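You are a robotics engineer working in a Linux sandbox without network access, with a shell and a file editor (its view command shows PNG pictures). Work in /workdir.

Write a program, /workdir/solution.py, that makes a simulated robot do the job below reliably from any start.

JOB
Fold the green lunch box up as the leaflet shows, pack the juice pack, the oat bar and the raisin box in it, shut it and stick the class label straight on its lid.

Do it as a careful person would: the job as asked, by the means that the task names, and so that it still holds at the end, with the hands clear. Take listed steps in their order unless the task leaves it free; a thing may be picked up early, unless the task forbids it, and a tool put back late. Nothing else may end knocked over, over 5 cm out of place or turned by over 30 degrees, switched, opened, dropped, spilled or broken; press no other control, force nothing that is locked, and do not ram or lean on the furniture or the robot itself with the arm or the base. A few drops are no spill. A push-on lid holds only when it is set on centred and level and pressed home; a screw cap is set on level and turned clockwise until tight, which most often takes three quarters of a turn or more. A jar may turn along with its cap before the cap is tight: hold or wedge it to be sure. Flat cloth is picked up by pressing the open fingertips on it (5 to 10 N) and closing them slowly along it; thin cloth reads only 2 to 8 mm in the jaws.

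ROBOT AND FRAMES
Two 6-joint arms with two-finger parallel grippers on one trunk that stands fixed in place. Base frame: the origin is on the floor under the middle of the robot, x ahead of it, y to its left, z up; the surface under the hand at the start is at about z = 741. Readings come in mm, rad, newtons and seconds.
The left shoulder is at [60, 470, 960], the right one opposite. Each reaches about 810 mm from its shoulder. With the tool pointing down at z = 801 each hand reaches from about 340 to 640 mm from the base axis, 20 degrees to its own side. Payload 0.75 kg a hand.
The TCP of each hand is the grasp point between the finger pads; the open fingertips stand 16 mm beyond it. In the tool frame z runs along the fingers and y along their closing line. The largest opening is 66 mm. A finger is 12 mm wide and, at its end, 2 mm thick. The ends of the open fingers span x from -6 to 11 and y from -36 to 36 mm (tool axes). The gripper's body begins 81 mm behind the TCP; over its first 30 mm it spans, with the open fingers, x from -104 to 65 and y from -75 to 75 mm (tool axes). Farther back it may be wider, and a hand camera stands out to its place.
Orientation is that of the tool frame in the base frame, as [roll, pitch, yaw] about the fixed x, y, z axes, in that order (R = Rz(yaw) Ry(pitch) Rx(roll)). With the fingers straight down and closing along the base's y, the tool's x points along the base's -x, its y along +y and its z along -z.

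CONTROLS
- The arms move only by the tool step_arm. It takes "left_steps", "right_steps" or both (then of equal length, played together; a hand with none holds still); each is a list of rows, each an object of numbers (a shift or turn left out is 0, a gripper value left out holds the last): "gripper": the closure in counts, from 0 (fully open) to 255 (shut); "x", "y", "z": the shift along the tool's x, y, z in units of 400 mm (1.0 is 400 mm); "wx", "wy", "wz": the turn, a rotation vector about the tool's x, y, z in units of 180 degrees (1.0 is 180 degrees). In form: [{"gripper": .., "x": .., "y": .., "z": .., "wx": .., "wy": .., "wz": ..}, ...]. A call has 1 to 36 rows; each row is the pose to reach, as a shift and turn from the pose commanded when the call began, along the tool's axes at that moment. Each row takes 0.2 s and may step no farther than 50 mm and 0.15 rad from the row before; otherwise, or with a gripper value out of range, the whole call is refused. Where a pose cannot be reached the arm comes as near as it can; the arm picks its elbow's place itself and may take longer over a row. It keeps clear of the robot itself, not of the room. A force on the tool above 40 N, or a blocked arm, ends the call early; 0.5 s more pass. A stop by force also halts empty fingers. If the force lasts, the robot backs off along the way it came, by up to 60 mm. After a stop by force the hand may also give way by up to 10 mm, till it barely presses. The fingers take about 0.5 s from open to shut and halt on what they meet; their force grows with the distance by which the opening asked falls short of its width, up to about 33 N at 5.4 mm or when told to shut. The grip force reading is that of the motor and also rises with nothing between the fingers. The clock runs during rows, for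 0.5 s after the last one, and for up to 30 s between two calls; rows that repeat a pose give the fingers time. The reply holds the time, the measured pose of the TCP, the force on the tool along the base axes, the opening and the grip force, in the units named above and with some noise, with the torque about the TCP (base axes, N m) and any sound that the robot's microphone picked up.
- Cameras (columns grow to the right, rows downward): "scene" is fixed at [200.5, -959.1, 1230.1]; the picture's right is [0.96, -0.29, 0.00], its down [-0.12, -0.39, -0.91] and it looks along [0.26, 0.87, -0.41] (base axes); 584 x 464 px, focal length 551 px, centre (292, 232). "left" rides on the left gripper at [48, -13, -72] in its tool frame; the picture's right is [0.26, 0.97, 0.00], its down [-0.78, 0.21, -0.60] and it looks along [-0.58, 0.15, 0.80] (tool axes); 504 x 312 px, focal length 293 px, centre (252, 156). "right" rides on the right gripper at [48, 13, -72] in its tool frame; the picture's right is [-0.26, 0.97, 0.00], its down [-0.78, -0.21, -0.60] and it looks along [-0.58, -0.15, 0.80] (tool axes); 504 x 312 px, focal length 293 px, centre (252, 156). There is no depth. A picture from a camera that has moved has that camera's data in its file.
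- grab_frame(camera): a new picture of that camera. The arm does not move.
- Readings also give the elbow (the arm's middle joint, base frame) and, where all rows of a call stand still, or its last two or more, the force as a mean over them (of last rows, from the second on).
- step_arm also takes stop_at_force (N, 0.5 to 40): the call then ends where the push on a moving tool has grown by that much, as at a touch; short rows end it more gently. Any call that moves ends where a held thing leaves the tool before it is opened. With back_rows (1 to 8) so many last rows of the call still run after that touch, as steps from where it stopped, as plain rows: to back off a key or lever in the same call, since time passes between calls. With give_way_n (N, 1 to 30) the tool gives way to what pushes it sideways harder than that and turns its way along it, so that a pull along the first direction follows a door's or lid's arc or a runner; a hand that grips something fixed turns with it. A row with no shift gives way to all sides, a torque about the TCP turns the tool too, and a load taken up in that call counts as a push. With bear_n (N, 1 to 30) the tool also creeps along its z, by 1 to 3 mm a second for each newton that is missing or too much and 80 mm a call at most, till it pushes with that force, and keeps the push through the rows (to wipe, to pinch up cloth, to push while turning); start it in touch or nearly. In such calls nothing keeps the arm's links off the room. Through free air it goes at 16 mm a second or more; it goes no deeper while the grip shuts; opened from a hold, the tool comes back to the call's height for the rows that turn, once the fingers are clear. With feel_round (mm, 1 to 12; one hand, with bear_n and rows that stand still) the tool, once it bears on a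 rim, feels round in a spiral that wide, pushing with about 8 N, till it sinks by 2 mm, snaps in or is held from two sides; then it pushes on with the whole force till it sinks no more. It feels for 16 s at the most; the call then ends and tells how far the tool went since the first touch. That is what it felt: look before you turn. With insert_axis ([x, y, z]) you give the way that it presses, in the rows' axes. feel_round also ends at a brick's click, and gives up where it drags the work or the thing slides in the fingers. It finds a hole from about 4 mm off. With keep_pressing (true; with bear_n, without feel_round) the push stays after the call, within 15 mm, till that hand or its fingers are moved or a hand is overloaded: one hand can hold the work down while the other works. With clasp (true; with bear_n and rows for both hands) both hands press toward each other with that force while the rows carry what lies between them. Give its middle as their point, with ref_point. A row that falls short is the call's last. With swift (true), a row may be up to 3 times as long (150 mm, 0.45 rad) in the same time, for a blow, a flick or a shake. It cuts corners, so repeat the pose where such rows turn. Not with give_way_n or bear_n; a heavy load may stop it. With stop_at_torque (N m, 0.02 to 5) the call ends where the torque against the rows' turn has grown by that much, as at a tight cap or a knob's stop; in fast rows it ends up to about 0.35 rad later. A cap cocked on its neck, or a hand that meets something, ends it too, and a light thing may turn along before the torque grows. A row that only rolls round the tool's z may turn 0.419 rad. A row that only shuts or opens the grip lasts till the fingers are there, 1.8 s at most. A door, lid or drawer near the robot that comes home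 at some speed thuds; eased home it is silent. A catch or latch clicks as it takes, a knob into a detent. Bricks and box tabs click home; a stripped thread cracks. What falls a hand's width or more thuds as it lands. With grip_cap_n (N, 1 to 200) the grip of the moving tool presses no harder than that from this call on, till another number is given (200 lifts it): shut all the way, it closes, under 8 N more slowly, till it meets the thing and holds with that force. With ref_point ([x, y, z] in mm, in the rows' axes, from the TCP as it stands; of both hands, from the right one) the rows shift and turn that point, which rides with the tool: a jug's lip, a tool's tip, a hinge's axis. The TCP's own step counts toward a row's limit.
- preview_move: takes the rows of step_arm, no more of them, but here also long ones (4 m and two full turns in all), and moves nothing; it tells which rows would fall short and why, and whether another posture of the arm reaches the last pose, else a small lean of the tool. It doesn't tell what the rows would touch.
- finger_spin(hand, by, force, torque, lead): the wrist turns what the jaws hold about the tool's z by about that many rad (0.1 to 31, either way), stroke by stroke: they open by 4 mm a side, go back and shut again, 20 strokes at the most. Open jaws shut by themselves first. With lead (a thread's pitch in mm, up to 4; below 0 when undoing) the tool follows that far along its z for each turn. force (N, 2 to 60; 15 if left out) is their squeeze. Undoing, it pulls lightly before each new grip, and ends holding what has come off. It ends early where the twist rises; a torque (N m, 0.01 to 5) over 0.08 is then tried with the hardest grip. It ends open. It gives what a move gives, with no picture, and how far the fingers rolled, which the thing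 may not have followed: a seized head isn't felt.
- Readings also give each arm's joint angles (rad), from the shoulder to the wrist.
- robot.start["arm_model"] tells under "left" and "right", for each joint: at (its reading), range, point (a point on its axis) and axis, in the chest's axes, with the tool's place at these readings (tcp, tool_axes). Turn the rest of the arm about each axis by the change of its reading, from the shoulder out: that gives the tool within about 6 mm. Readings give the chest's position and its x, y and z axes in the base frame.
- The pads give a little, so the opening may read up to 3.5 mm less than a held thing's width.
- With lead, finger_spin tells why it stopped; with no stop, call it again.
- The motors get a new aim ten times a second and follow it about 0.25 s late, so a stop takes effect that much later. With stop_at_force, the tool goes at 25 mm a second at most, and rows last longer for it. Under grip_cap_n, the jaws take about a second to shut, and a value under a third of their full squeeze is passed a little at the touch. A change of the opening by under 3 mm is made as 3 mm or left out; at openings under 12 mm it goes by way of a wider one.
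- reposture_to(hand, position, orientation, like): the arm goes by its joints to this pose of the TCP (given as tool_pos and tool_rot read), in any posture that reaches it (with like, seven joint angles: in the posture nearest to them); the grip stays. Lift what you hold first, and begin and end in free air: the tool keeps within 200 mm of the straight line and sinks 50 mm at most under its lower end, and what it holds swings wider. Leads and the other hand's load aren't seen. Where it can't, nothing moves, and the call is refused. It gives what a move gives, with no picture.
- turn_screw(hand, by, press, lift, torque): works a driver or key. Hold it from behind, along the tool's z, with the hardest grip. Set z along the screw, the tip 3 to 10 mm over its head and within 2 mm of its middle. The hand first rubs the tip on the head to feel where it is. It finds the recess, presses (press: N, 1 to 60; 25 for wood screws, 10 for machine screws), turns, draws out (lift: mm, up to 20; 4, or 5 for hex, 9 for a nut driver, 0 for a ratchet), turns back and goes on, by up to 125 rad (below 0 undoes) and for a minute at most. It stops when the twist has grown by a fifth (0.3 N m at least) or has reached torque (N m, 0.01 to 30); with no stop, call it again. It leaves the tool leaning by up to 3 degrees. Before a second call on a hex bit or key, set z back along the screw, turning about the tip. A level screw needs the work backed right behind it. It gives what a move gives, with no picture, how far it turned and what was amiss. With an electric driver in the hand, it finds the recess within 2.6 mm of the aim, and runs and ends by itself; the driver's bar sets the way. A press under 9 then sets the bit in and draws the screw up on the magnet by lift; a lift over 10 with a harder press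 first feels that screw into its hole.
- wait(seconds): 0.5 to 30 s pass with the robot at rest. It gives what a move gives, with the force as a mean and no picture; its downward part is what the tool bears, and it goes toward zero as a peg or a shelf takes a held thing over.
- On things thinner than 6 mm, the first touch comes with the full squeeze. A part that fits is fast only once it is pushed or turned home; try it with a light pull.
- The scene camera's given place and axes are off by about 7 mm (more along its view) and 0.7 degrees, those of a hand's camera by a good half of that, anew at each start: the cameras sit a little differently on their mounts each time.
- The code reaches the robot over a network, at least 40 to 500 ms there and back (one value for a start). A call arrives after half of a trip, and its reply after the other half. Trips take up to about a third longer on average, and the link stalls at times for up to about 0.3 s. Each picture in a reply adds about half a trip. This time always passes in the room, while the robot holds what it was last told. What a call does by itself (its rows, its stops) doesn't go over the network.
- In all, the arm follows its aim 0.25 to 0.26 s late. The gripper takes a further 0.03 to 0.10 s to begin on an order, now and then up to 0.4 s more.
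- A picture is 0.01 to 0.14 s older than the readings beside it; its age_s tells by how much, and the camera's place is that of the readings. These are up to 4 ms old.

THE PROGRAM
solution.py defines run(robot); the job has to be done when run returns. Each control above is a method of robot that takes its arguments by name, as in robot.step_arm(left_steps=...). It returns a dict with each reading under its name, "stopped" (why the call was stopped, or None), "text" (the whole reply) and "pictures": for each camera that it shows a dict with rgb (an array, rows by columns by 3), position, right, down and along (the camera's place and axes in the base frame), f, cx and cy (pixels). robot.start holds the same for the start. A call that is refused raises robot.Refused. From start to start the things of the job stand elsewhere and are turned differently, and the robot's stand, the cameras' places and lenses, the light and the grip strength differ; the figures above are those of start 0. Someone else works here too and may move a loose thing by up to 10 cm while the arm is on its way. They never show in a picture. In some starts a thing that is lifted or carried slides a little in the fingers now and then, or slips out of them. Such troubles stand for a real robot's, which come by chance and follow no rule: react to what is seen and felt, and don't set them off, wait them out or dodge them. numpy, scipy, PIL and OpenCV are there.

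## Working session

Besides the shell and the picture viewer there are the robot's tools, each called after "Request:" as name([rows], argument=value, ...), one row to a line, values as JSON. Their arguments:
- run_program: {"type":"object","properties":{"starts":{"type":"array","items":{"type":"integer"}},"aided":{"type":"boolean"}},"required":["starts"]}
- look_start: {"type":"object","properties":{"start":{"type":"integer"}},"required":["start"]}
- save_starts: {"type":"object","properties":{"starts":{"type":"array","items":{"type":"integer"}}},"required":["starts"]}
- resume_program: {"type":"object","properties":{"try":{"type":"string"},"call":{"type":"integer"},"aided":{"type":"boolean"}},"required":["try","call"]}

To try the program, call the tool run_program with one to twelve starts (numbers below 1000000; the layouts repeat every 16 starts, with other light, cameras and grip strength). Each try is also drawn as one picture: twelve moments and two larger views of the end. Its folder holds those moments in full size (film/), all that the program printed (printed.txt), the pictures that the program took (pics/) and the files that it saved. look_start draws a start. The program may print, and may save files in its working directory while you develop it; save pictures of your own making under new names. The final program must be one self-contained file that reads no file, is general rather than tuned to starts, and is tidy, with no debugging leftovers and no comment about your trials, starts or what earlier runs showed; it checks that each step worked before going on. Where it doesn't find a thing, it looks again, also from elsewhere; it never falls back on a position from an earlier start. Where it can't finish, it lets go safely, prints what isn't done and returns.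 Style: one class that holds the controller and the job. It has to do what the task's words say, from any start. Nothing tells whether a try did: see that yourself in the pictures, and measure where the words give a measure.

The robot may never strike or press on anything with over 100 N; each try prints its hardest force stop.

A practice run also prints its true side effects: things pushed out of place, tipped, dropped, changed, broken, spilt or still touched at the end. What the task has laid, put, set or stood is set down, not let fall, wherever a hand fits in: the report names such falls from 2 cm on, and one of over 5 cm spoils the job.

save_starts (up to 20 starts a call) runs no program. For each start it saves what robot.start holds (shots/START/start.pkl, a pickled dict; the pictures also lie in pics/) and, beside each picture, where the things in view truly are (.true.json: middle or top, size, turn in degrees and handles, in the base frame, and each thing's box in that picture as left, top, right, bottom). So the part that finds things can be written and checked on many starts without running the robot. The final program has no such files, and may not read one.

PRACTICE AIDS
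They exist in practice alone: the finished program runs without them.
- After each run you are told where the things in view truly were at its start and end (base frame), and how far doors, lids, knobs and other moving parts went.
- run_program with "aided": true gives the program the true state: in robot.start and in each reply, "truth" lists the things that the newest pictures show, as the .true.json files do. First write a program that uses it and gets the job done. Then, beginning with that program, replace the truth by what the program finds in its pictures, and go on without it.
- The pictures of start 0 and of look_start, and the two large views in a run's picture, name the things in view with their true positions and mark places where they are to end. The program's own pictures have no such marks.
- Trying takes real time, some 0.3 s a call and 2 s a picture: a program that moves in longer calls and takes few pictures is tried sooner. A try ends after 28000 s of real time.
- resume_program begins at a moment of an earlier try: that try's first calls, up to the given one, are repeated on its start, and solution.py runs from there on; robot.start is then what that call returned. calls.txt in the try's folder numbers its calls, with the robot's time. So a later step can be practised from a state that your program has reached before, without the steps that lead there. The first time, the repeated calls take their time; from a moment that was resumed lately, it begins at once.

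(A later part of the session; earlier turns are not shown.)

```bash
cd /workdir; cat dev/src/20_world.py; cat > /tmp/t.py <<'E'
exec(open('/workdir/dev/core.py').read())
r=Replay('111'); j=r.at('end'); ims=[]
for n,c in ((856,'left'),(901,'left'),(904,'right'),(894,'scene')):
    v=r.view(n,c); im=np.uint8(np.clip(v.rgb,0,255))[...,::-1].copy()
    L=j.things['leaflet']; P=apply(L.pose,np.vstack([np.linspace(LEAFLET[i-1],LEAFLET[i],40) for i in range(4)]))
    P=P[apply(inv(j.eye(v)[0]),P)[:,2]>10]
    for u in j.project(v,P): cv2.circle(im,tuple(map(int,u)),2,(0,0,255),-1)
    ims.append(im)
    if c!='scene': print(n,j.forward(c,j.posture(c))[:3,3],j.clearance(c,j.posture(c),66,j.obstacles(c)))
sheet(ims,2)
E
python3 /tmp/t.py; grep -n " 905 " -A1 runs/111_start4/out.txt | cut -c1-200
```

```text
    # ---- The shapes of the robot, the box and the other things ----

    def build_robot(self):
        finger = np.vstack([corners((-2.4, 7.4), (0, 2), (16,)), corners((-26, 38), (5, 27), (-42, -70))])
        self.fingers = {side: solid(finger * vec(1, side, 1)) for side in (-1, 1)}
        self.gripper = [solid(corners((-22, 28), (-75, 75), (-100, -68))),
                        solid(corners((-40, 30), (-32, 32), (-200, -95))),
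                        solid(np.array([(x, y, z) for y in (-24, 24) for x, z in
                                        ((-40, -136), (-40, -118), (-63, -96), (-105, -113), (-94, -138))], float))]
        self.lens = {hand: solid(corners((33, 65), (y - 14, y + 14), (-92, -64))) for hand, y in zip(HANDS, (-13, 13))}
        self.upper_arm = solid(corners((-65, 35), (-40, 40), (140, UPPER_ARM + 25)), 25)
        self.forearm = solid(corners((-28, 28), (-36, 36), (-FOREARM, 22)), 25)
        self.plate = solid(corners((-100, 172), (-592, 592), (790, 836)), 18)
        self.pedestal = solid(corners((-75, 75), (-75, 75), (-125, 20)), 25)

    def build_blank(self):
        self.panels = {}
        for name, (parent, out, distance, half) in MIDDLE_PANELS.items():
            self.add_panel(name, parent, out, distance, half + [(-x, y) for x, y in half[::-1] if x])
        for side, sign in SIDES.items():
            for name, (parent, out, distance, outline) in SIDE_PANELS.items():
                parent = parent if parent in MIDDLE_PANELS else f'{side} {parent}'
                self.add_panel(f'{side} {name}', parent, sign * out, distance, [(sign * x, y) for x, y in outline[::sign]])
        for name, panel in self.panels.items():
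            joined = [other for key, other in self.panels.items() if key == panel.parent or other.parent == name]
            panel.cut = np.array([all(cv2.pointPolygonTest(other.outline, tuple(point[:2]), False) < 0 for other in joined)
                                  for point in panel.rim + 2.5 * panel.outward])

    def add_panel(self, name, parent, out, distance, outline):
        flat = np.c_[outline, np.zeros(len(outline))]
        rim, outward = [], []
        for a, b in zip(flat, np.roll(flat, -1, axis=0)):
            for share in spread(0, 1, 5 / norm(b - a))[1:-1]:
                rim.append(a + share * (b - a))
                outward.append(np.cross(unit(b - a), Z))
        index = CREASES.start + len(self.panels) - 1
        self.panels[name] = SimpleNamespace(
            parent=parent, index=index, chain=self.panels[parent].chain + [index] if parent else [],
            out=out, axis=np.cross(out, Z), pivot=out * distance + CARD / 2 * Z, length=(flat @ out).max() - distance,
            outline=np.float32(outline), rim=np.array(rim), outward=np.array(outward),
            body=solid(np.vstack([flat, flat + CARD * Z]), 10))

    def angle(self, name):
        return self.state[self.panels[name].index]

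    def bent(self, angles, state=None):
        """The estimate, or a guess, with some creases at other angles."""
        state = (self.state if state is None else state).copy()
        for name, angle in angles.items():
            state[self.panels[name].index] = angle
        return state

    def panel_poses(self, state=None):
        """For each panel, the pose that takes it from the flat blank to where it is."""
        state = self.state if state is None else state
        poses = {}
        for name, panel in self.panels.items():
            if panel.parent:
                poses[name] = poses[panel.parent] @ turn(panel.axis, state[panel.index], panel.pivot)
            else:
                poses[name] = self.footing(state) @ turn(-X, state[TIPPED], self.panels['back'].pivot)
        return poses

    def footing(self, state=None):
        """The box frame as it is with the floor on the table."""
        state = self.state if state is None else state
        return shift(state[:3]) @ turn(Z, state[YAW])

    def box_bodies(self, state=None, without=()):
        return [(self.panels[name].body, pose) for name, pose in self.panel_poses(state).items() if name not in without]

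    def hand_bodies(self, hand, tool):
        return [(body, tool) for body in [self.lens[hand]] + self.gripper]

    def finger_bodies(self, tool, opening):
        return [(body, tool @ shift(side * opening / 2 * Y)) for side, body in self.fingers.items()]

    def arm_bodies(self, hand, q, opening=None):
        """The lens, the gripper and the arm, and with an opening the fingers and their load too."""
        _, upper, _, rolled, _, tool = self.links(hand, q)
        bodies = self.hand_bodies(hand, tool) + [(self.forearm, rolled), (self.upper_arm, upper)]
        if opening is not None:
            bodies += self.finger_bodies(tool, opening)
            if self.load and hand == self.hand:
                bodies.append((self.load.body, tool @ self.load.pose))
        return bodies

    def room_bodies(self, without=()):
        """The robot's stand and all things but the box."""
        return [(self.plate, np.eye(4))] + [(thing.body, thing.pose) for name, thing in self.things.items() if name not in without]

    @staticmethod
    def cloud(bodies):
        return np.vstack([np.zeros((0, 3))] + [apply(pose, body.cloud) for body, pose in bodies])

    @staticmethod
    def gap(bodies, points, enough=30.0):
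        """The least distance, up to enough, from the points to the bodies; below zero inside them."""
        for body, pose in bodies:
            local = (points - pose[:3, 3]) @ pose[:3, :3]
            near = local[((local > body.corners.min(0) - abs(enough)) & (local < body.corners.max(0) + abs(enough))).all(1)]
            if len(near):
                enough = min(enough, (near @ body.planes[:, :3].T + body.planes[:, 3]).max(1).min())
        return enough

    @staticmethod
    def hidden(eye, points, bodies, margin=0.0):
        """Which of the points lie behind one of the bodies, grown by a margin."""
        result = np.zeros(len(points), bool)
        for body, pose in bodies:
            normals = body.planes[:, :3] @ pose[:3, :3].T
            height = (normals @ (eye - pose[:3, 3]) + body.planes[:, 3] - margin)[:, None]
            rate = normals @ (points - eye).T
            crossing = -height / np.where(rate == 0, 1e-9, rate)
            enter = np.where(rate < 0, crossing, 0).max(0, initial=0)
            result |= enter < np.where(rate >= 0, crossing, 1).min(0, initial=1)
        return result

856 [628.64 241.63 981.27] 30.0
901 [674.03 148.97 956.31] 29.464065220037817
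904 [746.17 -94.04 952.42] 28.674734889585558
42:  ! 905 stopped in row 3 (right hand): the force on the tool passed its limit at 52 N (the readings are from after the
43-Setback in sticking the label on: the feeder is not to be seen
```

View /tmp/m.png

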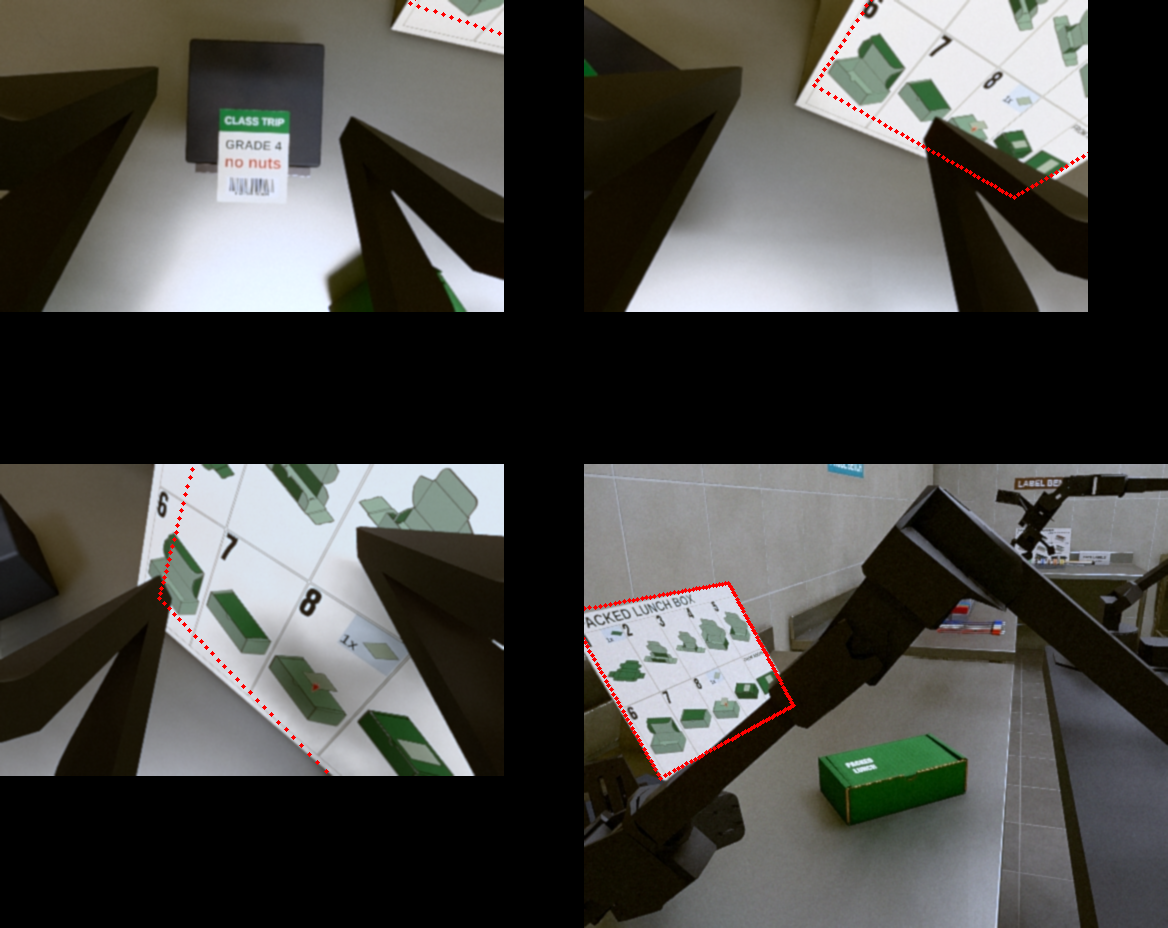

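```bash
cd /workdir; python3 - <<'E'
import sys; sys.path.insert(0,'dev')
from ed import *
put('50','''
    def seek(self, name):
        """Looks for a thing with a hand camera: where it was, where a picture hints at it, and then farther and farther round."""
        places = [self.under(self.things[name].pose)] if name in self.things else []
        places.append(self.under(self.glimpse(self.snap('scene'), name, self.middle, 550)[1]))
        round_about = [self.middle + (*polar(radius, a), 0) for radius, step in ((220, 60), (400, 24)) for a in range(0, 360, step)]
        places += sorted((place for place in round_about if self.gap(self.room_bodies(FOOD), place[None] + 70 * Z) > 20),
                         key=lambda place: norm(place - places[0]))
        tried = []
        while places and len(tried) < 30:
            place = places.pop(0)
            with contextlib.suppress(Setback):
                view = self.look(place + 40 * Z, Z, 290, hand=self.nearest_hand(place))
                tried.append(place)
                self.things.pop(name, None)
                if self.find(view, name, place, 70):
                    return
                likeness, pose = self.glimpse(view, name, place, 300)
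                if likeness > 0.4 and norm(tried - self.under(pose), axis=1).min() > 50:
                    places.insert(0, self.under(pose))
        raise Setback(f'the {name} is not to be seen')
''')
rep("if self.joint_room(qs[i:i + 1]) > 0 and self.clearance","if self.joint_room(qs[i:i + 1]) > 0 and qs[i, 2] > 0.65 and self.clearance")
rep("""            return dict(enter=[at(30, 15, wide), at(26, -under, wide)], under=[at(0, -under, wide)], grip=[at(0, 0, 0)],
""","""            above = self.things['feeder'].pose @ frame(ORIGIN, vec(sin(skew), cos(skew), -1.5), flip * Z) @ shift(vec(30, 0, -100))
            return dict(enter=[(above, OPEN), at(30, 15, wide), at(26, -under, wide)], under=[at(0, -under, wide)], grip=[at(0, 0, 0)],
""")
rep("""            self.load = None
            self.done.add('label')
            self.insist(legs['peel'], stride=4, dwell=2, push=8)
            self.insist(legs['leave'], stride=10)
""","""            self.load = None
            self.insist(legs['peel'], stride=4, dwell=2, push=8)
            self.insist(legs['leave'], stride=10)
            self.check_label()
""")
drop('label_skew')
put('90','''
    def label(self):
        if self.tries['stick the label on'] and self.check_label():
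            return
        self.seek('feeder')
        ways = itertools.product(HANDS, (0, 25, -25, 45, -45, 60, -60), (1, -1))
        if not self.carry([(self.peeling(*way), self.sticking(*way)) for way in ways]):
            raise Setback('the label is out of reach')

    def check_label(self):
        """Looks whether the label is on the lid, and how straight."""
        likeness, pose = self.glimpse(self.look(apply(self.footing(), LID_TOP * Z), Z, 240), 'label', self.state[:3], 70)
        if likeness > 0.55:
            self.done.add('label')
            print(f'The label lies on the lid, {abs(wrap(bearing(pose[:, 0]) - self.state[YAW], 90)):.0f} degrees from straight.')
        return 'label' in self.done
''')
rep("""        if likeness < (0.4 if known else 0.62):
            return False
""","""        if likeness < (0.4 if known else 0.62) or name == 'feeder' and norm(pose[:2, 3] - self.state[:2]) < 80:
            return False
""")
E
python3 dev/build.py 111 s837 <<'E'
def test(j):
    j.run()
E
cat dev/src/30_sight.py
```

```text
resume 111_start4 837
    # ---- Seeing: one Kalman estimate of the box, the joint offsets and the cameras' mounts ----

    def snap(self, camera):
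        return self.prepare(camera, self.robot.grab_frame(camera=camera)['pictures'][camera])

    def prepare(self, camera, picture):
        """A picture with its colours balanced, and what is needed to draw the scene into it."""
        rgb = cv2.GaussianBlur(np.float32(picture['rgb']), (0, 0), 0.7)
        grey = rgb[(rgb.min(2) > 50) & (rgb.max(2) < 245) & (rgb[..., 1] < 1.12 * rgb[..., 0]) & (rgb.min(2) > 0.6 * rgb.max(2))]
        if len(grey) > 10000:
            self.casts[camera].append(np.median(grey / grey[:, 1:2], axis=0))
        rgb /= np.median(self.casts[camera] or [np.ones(3)], axis=0)
        red, green, blue = np.moveaxis(rgb, 2, 0)
        excess = np.minimum(green - red, 3 * (green - blue))
        card = np.clip((excess / (green + 8) - 0.06) / 0.28, 0, 1)
        mount = frame(np.array(picture['position'], float), np.array(picture['along']), np.array(picture['down']))
        joints = {hand: self.read_joints(hand) for hand in HANDS}
        if camera in HANDS:
            mount = inv(self.forward(camera, joints[camera])) @ mount
        return SimpleNamespace(
            camera=camera, rgb=rgb, excess=excess, card=card, mount=mount, joints=joints, jitter=np.zeros(6),
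            vote=(2 * card - 1) * np.clip((rgb.max(2) - 30) / 25, 0, 1), focal=picture['f'],
            centre=vec(picture['cx'], picture['cy']) - 0.5, widths={hand: self.reply[hand + '_gripper_width'] for hand in HANDS})

    def eye(self, view, state=None):
        """The camera's true pose and focal length."""
        errors = (self.state if state is None else state)[BLOCK[view.camera]:][:13]
        mount = errors[6:12] + view.jitter
        pose = view.mount @ shift(mount[3:]) @ turn(mount[:3])
        if view.camera in HANDS:
            pose = self.forward(view.camera, view.joints[view.camera] + np.radians(errors[:6])) @ pose
        return pose, view.focal * (1 + errors[12] / 100)

    def project(self, view, points, state=None):
        pose, focal = self.eye(view, state)
        local = (points - pose[:3, 3]) @ pose[:3, :3]
        return view.centre + focal * local[..., :2] / np.maximum(local[..., 2:], 1.0)

    def on_level(self, view, pixels, height):
        """The points at this height that the pixels show."""
        pose, focal = self.eye(view)
        rays = np.insert((pixels - view.centre) / focal, 2, 1, axis=-1) @ pose[:3, :3].T
        return pose[:3, 3] + rays * (height - pose[2, 3]) / np.minimum(rays[..., 2:], -1e-3)

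    @staticmethod
    def sample(image, pixels):
        pixels = np.float32(pixels)
        return cv2.remap(image, pixels[..., 0], pixels[..., 1], cv2.INTER_LINEAR)

    @staticmethod
    def in_picture(view, pixels, border=4):
        return ((pixels > border) & (pixels < np.array(view.card.shape[::-1]) - 1 - border)).all(-1)

    def screened(self, view, points, state=None, without=()):
        """Which points the robot or the other things may hide in this view."""
        state = self.state if state is None else state
        eye = self.eye(view, state)[0][:3, 3]
        result = self.hidden(eye, points, self.room_bodies(without), 4)
        for hand in HANDS:
            q = view.joints[hand] + np.radians(state[BLOCK[hand]:][:6])
            bodies = self.arm_bodies(hand, q, view.widths[hand])
            if hand == view.camera:
                result |= self.hidden(eye, points, bodies[6:], 2.5)
            else:
                result |= self.hidden(eye, points, bodies + [(self.pedestal, shift(SHOULDER[hand]))], 8)
        return result

    def edges(self, view, state, names):
        """Points on those rims of the panels' green faces that stand out, with their pixels and normals in the picture."""
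        eye = self.eye(view, state)[0][:3, 3]
        poses = self.panel_poses(state)
        parts = []
        for name in names:
            panel, pose = self.panels[name], poses[name]
            inside = apply(inv(pose), eye)[2] > CARD / 2
            used = panel.cut | (not inside and abs(state[panel.index]) > 45) & (panel.outward @ panel.out < -0.99)
            outward = panel.outward[used] @ pose[:3, :3].T
            moved_by = np.zeros((used.sum(), STATES))
            moved_by[:, list(range(CREASES.start)) + panel.chain] = 1
            near, far = (apply(pose, panel.rim[used] + face * CARD * Z) for face in (inside, not inside))
            parts.append((near, far, outward, np.cross(outward, pose[:3, 2]), moved_by))
        points, far, outward, along, moved_by = (np.vstack(part) for part in zip(*parts))
        pixels, behind, inner, ahead = self.project(view, np.array([points, far, points - 25 * outward, points + along]), state)
        normals = unit(ahead - pixels)[:, ::-1] * (1, -1)
        depth = ((pixels - inner) * normals).sum(1)
        normals *= np.sign(depth)[:, None]
        distinct = self.sample(self.silhouette(view, state), (pixels + 3.5 * normals)[None])[0] == 0
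        distinct |= ((behind - pixels) * normals).sum(1) > 1.2
        kept = np.flatnonzero(distinct & self.in_picture(view, pixels) & (np.abs(depth) > 3) & (norm(points - eye, axis=1) > 45))
        both = np.vstack([points[kept], points[kept] - outward[kept] * 75 / np.abs(depth[kept, None])])
        covered = self.hidden(eye, both + 0.5 * unit(eye - both), self.box_bodies(state)).reshape(2, -1).any(0)
        kept = kept[~covered & ~self.screened(view, points[kept], state)]
        weights = np.minimum(1, norm(ahead - pixels, axis=1))
        return points[kept], pixels[kept], normals[kept], weights[kept], moved_by[kept]

    def silhouette(self, view, state):
        mask = np.zeros(view.card.shape, np.uint8)
        for body, pose in self.box_bodies(state):
            pixels = np.clip(self.project(view, apply(pose, body.corners), state), -4000, 4000)
            cv2.fillConvexPoly(mask, cv2.convexHull(np.int32(np.round(4 * pixels))), 1, shift=2)
        return mask

    def match(self, view, pixels, normals, scale):
        """How far along each normal the green ends, and how clearly."""
        steps = np.arange(-8, 9)
        lines = pixels[:, None] + scale * steps[:, None] * normals[:, None]
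        card = self.sample(view.card, lines)
        drop = (card[:, :-3] + card[:, 1:-2] - card[:, 2:-1] - card[:, 3:]) / 2 * self.in_picture(view, lines[:, 3:], 0)
        places = steps[1:-2] + 0.5
        if scale > 1:
            drop *= self.sample(view.vote, lines)[:, 3:] < -0.5
        best = (drop / (1 + (places / 5) ** 2)).argmax(1)
        offsets = places[best]
        if scale == 1:
            fall = np.maximum(-np.diff(self.sample(view.excess, lines)), 1e-3) ** 2
            fall *= np.abs(steps[1:] - 0.5 - offsets[:, None]) <= 2
            offsets = (fall * (steps[1:] - 0.5)).sum(1) / fall.sum(1)
        return scale * offsets, drop[np.arange(len(best)), best]

    def twists(self, view, state):
        """For each entry of the estimate and of the view's jitter, the motion (turn, shift) that it stands for."""
        twists = np.zeros((STATES + 6, 6))

        def about(axis, point):
            return np.radians(np.r_[axis, np.cross(point, axis)])

        twists[:3, 3:] = np.eye(3)
        twists[YAW] = about(Z, state[:3])
        for name, pose in self.panel_poses(state).items():
            panel, way = (self.panels['back'], -1) if name == 'floor' else (self.panels[name], 1)
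            twists[self.panels[name].index] = about(way * pose[:3, :3] @ panel.axis, apply(pose, panel.pivot))
        first, pose = BLOCK[view.camera], self.eye(view, state)[0]
        if view.camera in HANDS:
            links = self.links(view.camera, view.joints[view.camera] + np.radians(state[first:first + 6]))
            twists[first:first + 6] = [about(link[:3, axis], link[:3, 3]) for link, axis in zip(links, JOINT_AXES)]
        twists[first + 6:first + 9] = [about(axis, pose[:3, 3]) for axis in pose[:3, :3].T]
        twists[first + 9:first + 12, 3:] = pose[:3, :3].T
        twists[STATES:] = twists[first + 6:first + 12]
        return twists

    def residuals(self, view, state, names, scale):
        """The misfit of the box's edges in pixels, their weights, and how the estimate moves them."""
        points, pixels, normals, weights, moved_by = self.edges(view, state, names)
        if not len(points):
            return np.zeros(0), np.zeros(0), np.zeros((0, STATES + 6))
        offsets, clearness = self.match(view, pixels, normals, scale)
        weights = weights * (clearness > (0.5 if scale > 1 else 0.2))
        if scale > 1:
            weights *= self.sample(self.silhouette(view, state), (pixels + (8 + scale) * normals)[None])[0] == 0
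        pose, focal = self.eye(view, state)
        slant = ((pixels - view.centre) * normals).sum(1)
        pull = np.c_[focal * normals, -slant] @ pose[:3, :3].T / ((points - pose[:3, 3]) @ pose[:3, 2])[:, None]
        moved_by[:, CREASES.stop:] = -1
        slopes = np.c_[np.cross(points, pull), pull] @ self.twists(view, state).T * np.c_[moved_by, -np.ones((len(points), 6))]
        slopes[:, BLOCK[view.camera] + 12] = slant / 100
        return offsets, weights, slopes

    def fit(self, views, state, scales, names):
        """Refines a guess against the views, from coarse to fine, held by what was known before."""
        size = STATES + 6 * len(views)
        known = np.diag(np.r_[np.zeros(STATES), np.tile([0.08] * 3 + [0.4] * 3, len(views)) ** -2.0])
        known[:STATES, :STATES] = inv(self.covariance)
        before, guess = (np.r_[values, np.zeros(size - STATES)] for values in (self.state, state))
        for scale in scales:
            parts = []
            for i, view in enumerate(views):
                own = STATES + 6 * i + np.arange(6)
                view.jitter = guess[own]
                offsets, weights, slopes = self.residuals(view, guess[:STATES], names, scale)
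                wide = np.zeros((len(offsets), size))
                wide[:, np.r_[:STATES, own]] = slopes
                parts.append((offsets, weights, wide))
            offsets, weights, slopes = (np.concatenate(part) for part in zip(*parts))
            step = np.zeros(size)
            for tolerance in (4, 2, 1, 1):
                trust = weights / (1 + ((offsets - slopes @ step) / (tolerance * scale)) ** 2) ** 2 / (1.5 * scale) ** 2
                information = known + slopes.T * trust @ slopes
                step = np.linalg.solve(information, slopes.T @ (trust * offsets) + known @ (before - guess))
            guess = guess + step
        return guess[:STATES], inv(information)[:STATES, :STATES]

    def agreement(self, view, state, names, tolerance=2.5):
        """The length of rim that should show, and how much of it does."""
        _, pixels, normals, weights, _ = self.edges(view, state, names)
        if not len(pixels):
            return np.zeros(2)
        offsets, clearness = self.match(view, pixels, normals, 1)
        weights = weights * (self.sample(view.rgb, (pixels - 3 * normals)[None])[0].max(1) > 35)
        return vec(weights.sum(), weights @ (np.clip(clearness / 0.25, 0, 1) * np.exp(-0.5 * (offsets / tolerance) ** 2)))

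    def likeness(self, views, state):
        """How well a guess explains the views, by area and by edges."""
        return sum((view.vote * self.silhouette(view, state)).sum() + self.agreement(view, state, self.panels) @ (-25, 60)
                   for view in views)

    def search(self, views, state, reach, yaws):
        """The place on the table, within reach of the guess, where the box covers most green."""
        state = state.copy()
        points = apply(inv(self.footing(state)), self.cloud(self.box_bodies(state)))
        points = points[self.random.choice(len(points), 300, replace=False)]
        for span, turns in ((reach, yaws), (reach / 8, np.arange(-8, 9, 2))):
            places = state[:3] + corners(*[np.linspace(-span, span, 25)] * 2, (0,))
            turns = state[YAW] + turns
            scores = np.array([sum(self.sample(view.vote, self.project(view, places[:, None] + apply(turn(Z, yaw), points))).sum(1)
                                   for view in views) for yaw in turns])
            i, j = np.unravel_index(scores.argmax(), scores.shape)
            state[:3], state[YAW] = places[j], turns[i]
        return state

    def loosen(self, slide=6.0, bend=2.0):
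        """Allows for what a touch may have done to the box."""
        doubt = np.zeros(STATES)
        doubt[[BOX_X, BOX_Y, YAW]] = slide, slide, slide / 2
        doubt[TIPPED:CREASES.stop] = np.where(np.abs(self.state[TIPPED:CREASES.stop]) > 4, bend, bend / 2)
        doubt[[self.panels[name].index for name in self.locked_creases()]] = 0
        self.covariance += np.diag(doubt ** 2)

    def observe(self, views, doubts=None, scales=(5, 2.5, 1, 1)):
        """Updates the estimate from the views. The doubts give, for some creases, the largest angle that they may have."""
        doubts = doubts or {}
        steady = set(self.panels).difference(*map(self.carried_by, doubts))
        self.doubt(doubts)
        for lost in (False, True):
            state = self.state
            if lost:
                self.loosen(slide=40)
                state = self.search(views, state, 130, np.arange(-40, 41, 8))
            if doubts:
                state = self.fit(views, state, scales[:-1], steady)[0]
            for name in list(doubts) * min(len(doubts), 2):
                state = self.scan(views, state, name, doubts[name])
            state, covariance = self.fit(views, state, scales, self.panels)
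            if self.explains(views, state, 0.3):
                for _ in range(2):
                    name, better = self.stray_crease(views, state)
                    if not name:
                        break
                    self.doubt([name])
                    state, covariance = self.fit(views, better, scales, self.panels)
            if self.explains(views, state, 0.6):
                self.state, self.covariance = state, covariance
                return True
        return False

    def doubt(self, names):
        for name in names:
            self.covariance[self.panels[name].index, self.panels[name].index] += 20 ** 2

    def explains(self, views, state, share):
        """Whether that share of the rims shows where a guess has them."""
        expected, found = sum(self.agreement(view, state, self.panels) for view in views)
        self.quality = (expected, found)
        return found > max(share * expected, 15)

    def scan(self, views, state, name, most):
        """The guess with one crease at the angle that explains the views best."""
        angle = max(spread(0, most, 3), key=lambda angle: self.likeness(views, self.bent({name: angle}, state)) - 3 * abs(angle - self.angle(name)))
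        return self.bent({name: angle}, state)

    def stray_crease(self, views, state):
        """A crease that stands clearly elsewhere than a guess has it, or None, and the guess put right."""
        options = [(self.likeness(views, state) + 500, None, state)]
        for name in list(self.panels)[1:]:
            expected, found = sum(self.agreement(view, state, self.carried_by(name)) for view in views)
            if found < 0.5 * expected - 3 and name not in self.locked_creases():
                better = self.scan(views, state, name, 105)
                if np.abs(better - state).max() > 8:
                    options.append((self.likeness(views, better), name, better))
        return max(options, key=lambda option: option[0])[1:]
```

Request:
resume_program(try="111_start4", call=837, aided=true)

```text
start 4: the program ran to its end; ended at 1826 s after 58 calls; force stops 0; side effects: none; picture: runs/112_start4/film.png
truly, at the start (base frame, mm): green lunch box middle [355.0, -97.0, 744.0], turned -100.0 degrees; juice pack middle [627.0, -315.0, 758.0], turned 110.0 degrees; green lunch box inside top [359.0, -98.0, 746.0], turned -100.0 degrees; oat bar middle [361.0, -508.0, 751.0], turned -81.0 degrees; raisin box middle [355.0, -367.0, 752.0], turned -63.0 degrees; class label middle [623.0, 246.0, 818.0], turned -86.0 degrees; green lunch box left outer wall middle [377.0, 29.0, 744.0], turned to -0.0 degrees (shut 90.0, open 0.0); green lunch box left wall top middle [382.0, 60.0, 744.0], turned to 0.0 degrees (shut 90.0, open 0.0); green lunch box left front ear middle [295.0, 33.0, 744.0], turned to -0.0 degrees (shut 90.0, open 0.0); green lunch box left inner wall middle [387.0, 92.0, 744.0], turned to 0.0 degrees (shut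 90.0, open 0.0); green lunch box right inner wall middle [323.0, -286.0, 744.0], turned to 0.0 degrees (shut 90.0, open 0.0); green lunch box right wall top middle [329.0, -255.0, 744.0], turned to 0.0 degrees (shut 90.0, open 0.0); green lunch box left back ear middle [456.0, 6.0, 744.0], turned to 0.0 degrees (shut 90.0, open 0.0); green lunch box right outer wall middle [334.0, -223.0, 744.0], turned to -0.0 degrees (shut 90.0, open 0.0); green lunch box front wall middle [274.0, -83.0, 744.0], turned to -0.0 degrees (shut 90.0, open 0.0); green lunch box right back ear middle [416.0, -228.0, 744.0], turned to 0.0 degrees (shut 90.0, open 0.0)
truly, at the end (base frame, mm): class label middle [412.0, 40.0, 802.0], turned -144.0 degrees
truly, parts that move: green lunch box left outer wall turns from 90 (shut) to 0 (open) degrees: -0 at the start, -0 to 89.6 on the way, 89.6 at the end; green lunch box left wall top turns from 90 (shut) to 0 (open) degrees: 0 at the start, 0 to 83.3 on the way, 83.3 at the end; green lunch box left front ear turns from 90 (shut) to 0 (open) degrees: -0 at the start, -0 to 89.5 on the way, 89.5 at the end; green lunch box left inner wall turns from 90 (shut) to 0 (open) degrees: 0 at the start, 0 to 96 on the way, 96 at the end; green lunch box right inner wall turns from 90 (shut) to 0 (open) degrees: 0 at the start, 0 to 101.9 on the way, 101.9 at the end; green lunch box right wall top turns from 90 (shut) to 0 (open) degrees: 0 at the start, 0 to 77.3 on the way, 77.3 at the end; green lunch box left back ear turns from 90 (shut) to 0 (open) degrees: 0 at the start, 0 to 0 on the way, 0 at the end; green lunch box right outer wall turns from 90 (shut) to 0 (open) degrees: -0 at the start, -0 to 89.7 on the way, 89.7 at the end
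```

```bash
cd /workdir; N=90 dev/o.sh
```

```text
# 112_start4
DO 840 t1730 drag box r 28 225 @408 -269 -145 r402/-175
DO 853 t1758 take label l 38 @423 39 -143 r564/-93
DO 861 t1773 stick label on l 28 0 @423 39 -143 r564/-93
The label lies on the lid, 1 degrees from straight.
  items cla [ 9. -3. 63.] -2 t3;
DO 877 t1799 press label down l 0 180 @422 39 -143 r563/-93
  items cla [ 9. -3. 63.] -2 t3;
== MARK end 895 t 1825.8 cpu 8
```

```bash
cd /workdir; ls runs/112_start4/film | tail -4; python3 - <<'E'
import cv2,glob
F=sorted(glob.glob('/workdir/runs/112_start4/film/*'))
im=cv2.imread('/workdir/runs/112_start4/film.png'); print(im.shape); h=im.shape[0]
cv2.imwrite('/tmp/m.png',cv2.resize(im[int(h*.58):],None,fx=.7,fy=.7,interpolation=cv2.INTER_AREA))
E
python3 dev/build.py <<'E'
def test(j):
    j.watch=('lock','shut'); j.run()
E
(dev/mall.sh 7 23 26 > /tmp/mall.txt 2>&1 &)
```

```text
08_1773s.png
09_1799s.png
10_1799s.png
11_1826s.png
(1000, 1280, 3)
```

View /tmp/m.png

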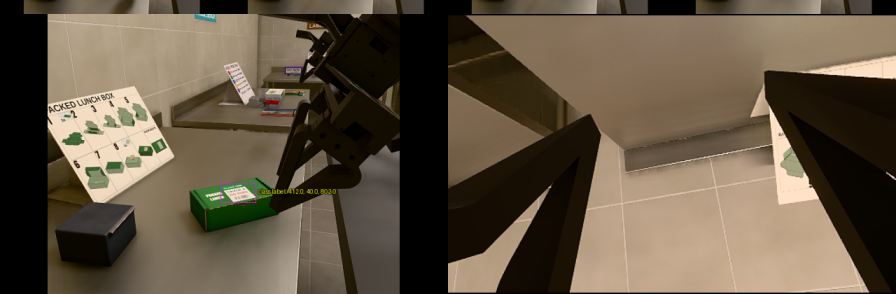

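```bash
cd /workdir; python3 - <<'E'
import cv2,glob
im=cv2.imread('/workdir/runs/112_start4/film.png')
cv2.imwrite('/tmp/m.png',cv2.resize(im[820:920,265:410],None,fx=5,fy=5,interpolation=cv2.INTER_CUBIC))
E
```

```text
(no output)
```

View /tmp/m.png

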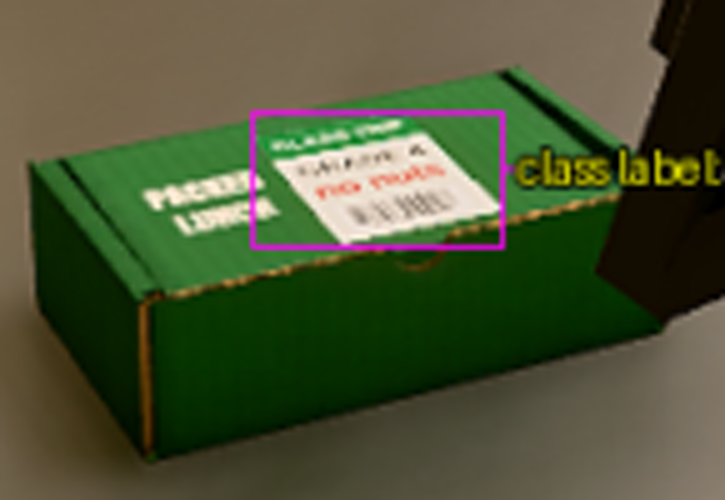

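```bash
cd /workdir; grep grab runs/112_start4/calls.txt | tail -8 | tr '\n' ';'; python3 dev/pv.py 112 3 0.8 855 877 880; python3 - <<'E'
exec(open('/workdir/dev/core.py').read())
r=Replay('112')
for k,e in r.log['pics'].items():
    if k[0]>870: print(k,e['truth'].get('class label'), e['truth'].get('lid',{}).get('now'), e['truth'].get('lid',{}).get('centre'))
E
```

```text
852 1747.8 s grab_frame;853 1748.2 s grab_frame;856 1758.5 s grab_frame;863 1772.9 s grab_frame;864 1773.2 s grab_frame;877 1793.1 s grab_frame;879 1799.0 s grab_frame;880 1799.3 s grab_frame;(877, 'left') {'name': 'class label', 'centre': [412.0, 40.0, 802.0], 'size': [60.0, 80.0, 0.0], 'yaw': -144.0, 'tilt': 3, 'foot_top_z': [800.0, 804.0]} 91.5 [421.0, 42.0, 800.0]
(879, 'scene') {'name': 'class label', 'centre': [412.0, 40.0, 802.0], 'size': [60.0, 80.0, 0.0], 'yaw': -144.0, 'tilt': 3, 'foot_top_z': [800.0, 804.0]} 91.5 [421.0, 42.0, 800.0]
(880, 'left') {'name': 'class label', 'centre': [412.0, 40.0, 802.0], 'size': [60.0, 80.0, 0.0], 'yaw': -144.0, 'tilt': 3, 'foot_top_z': [800.0, 804.0]} 91.5 [421.0, 42.0, 800.0]
```

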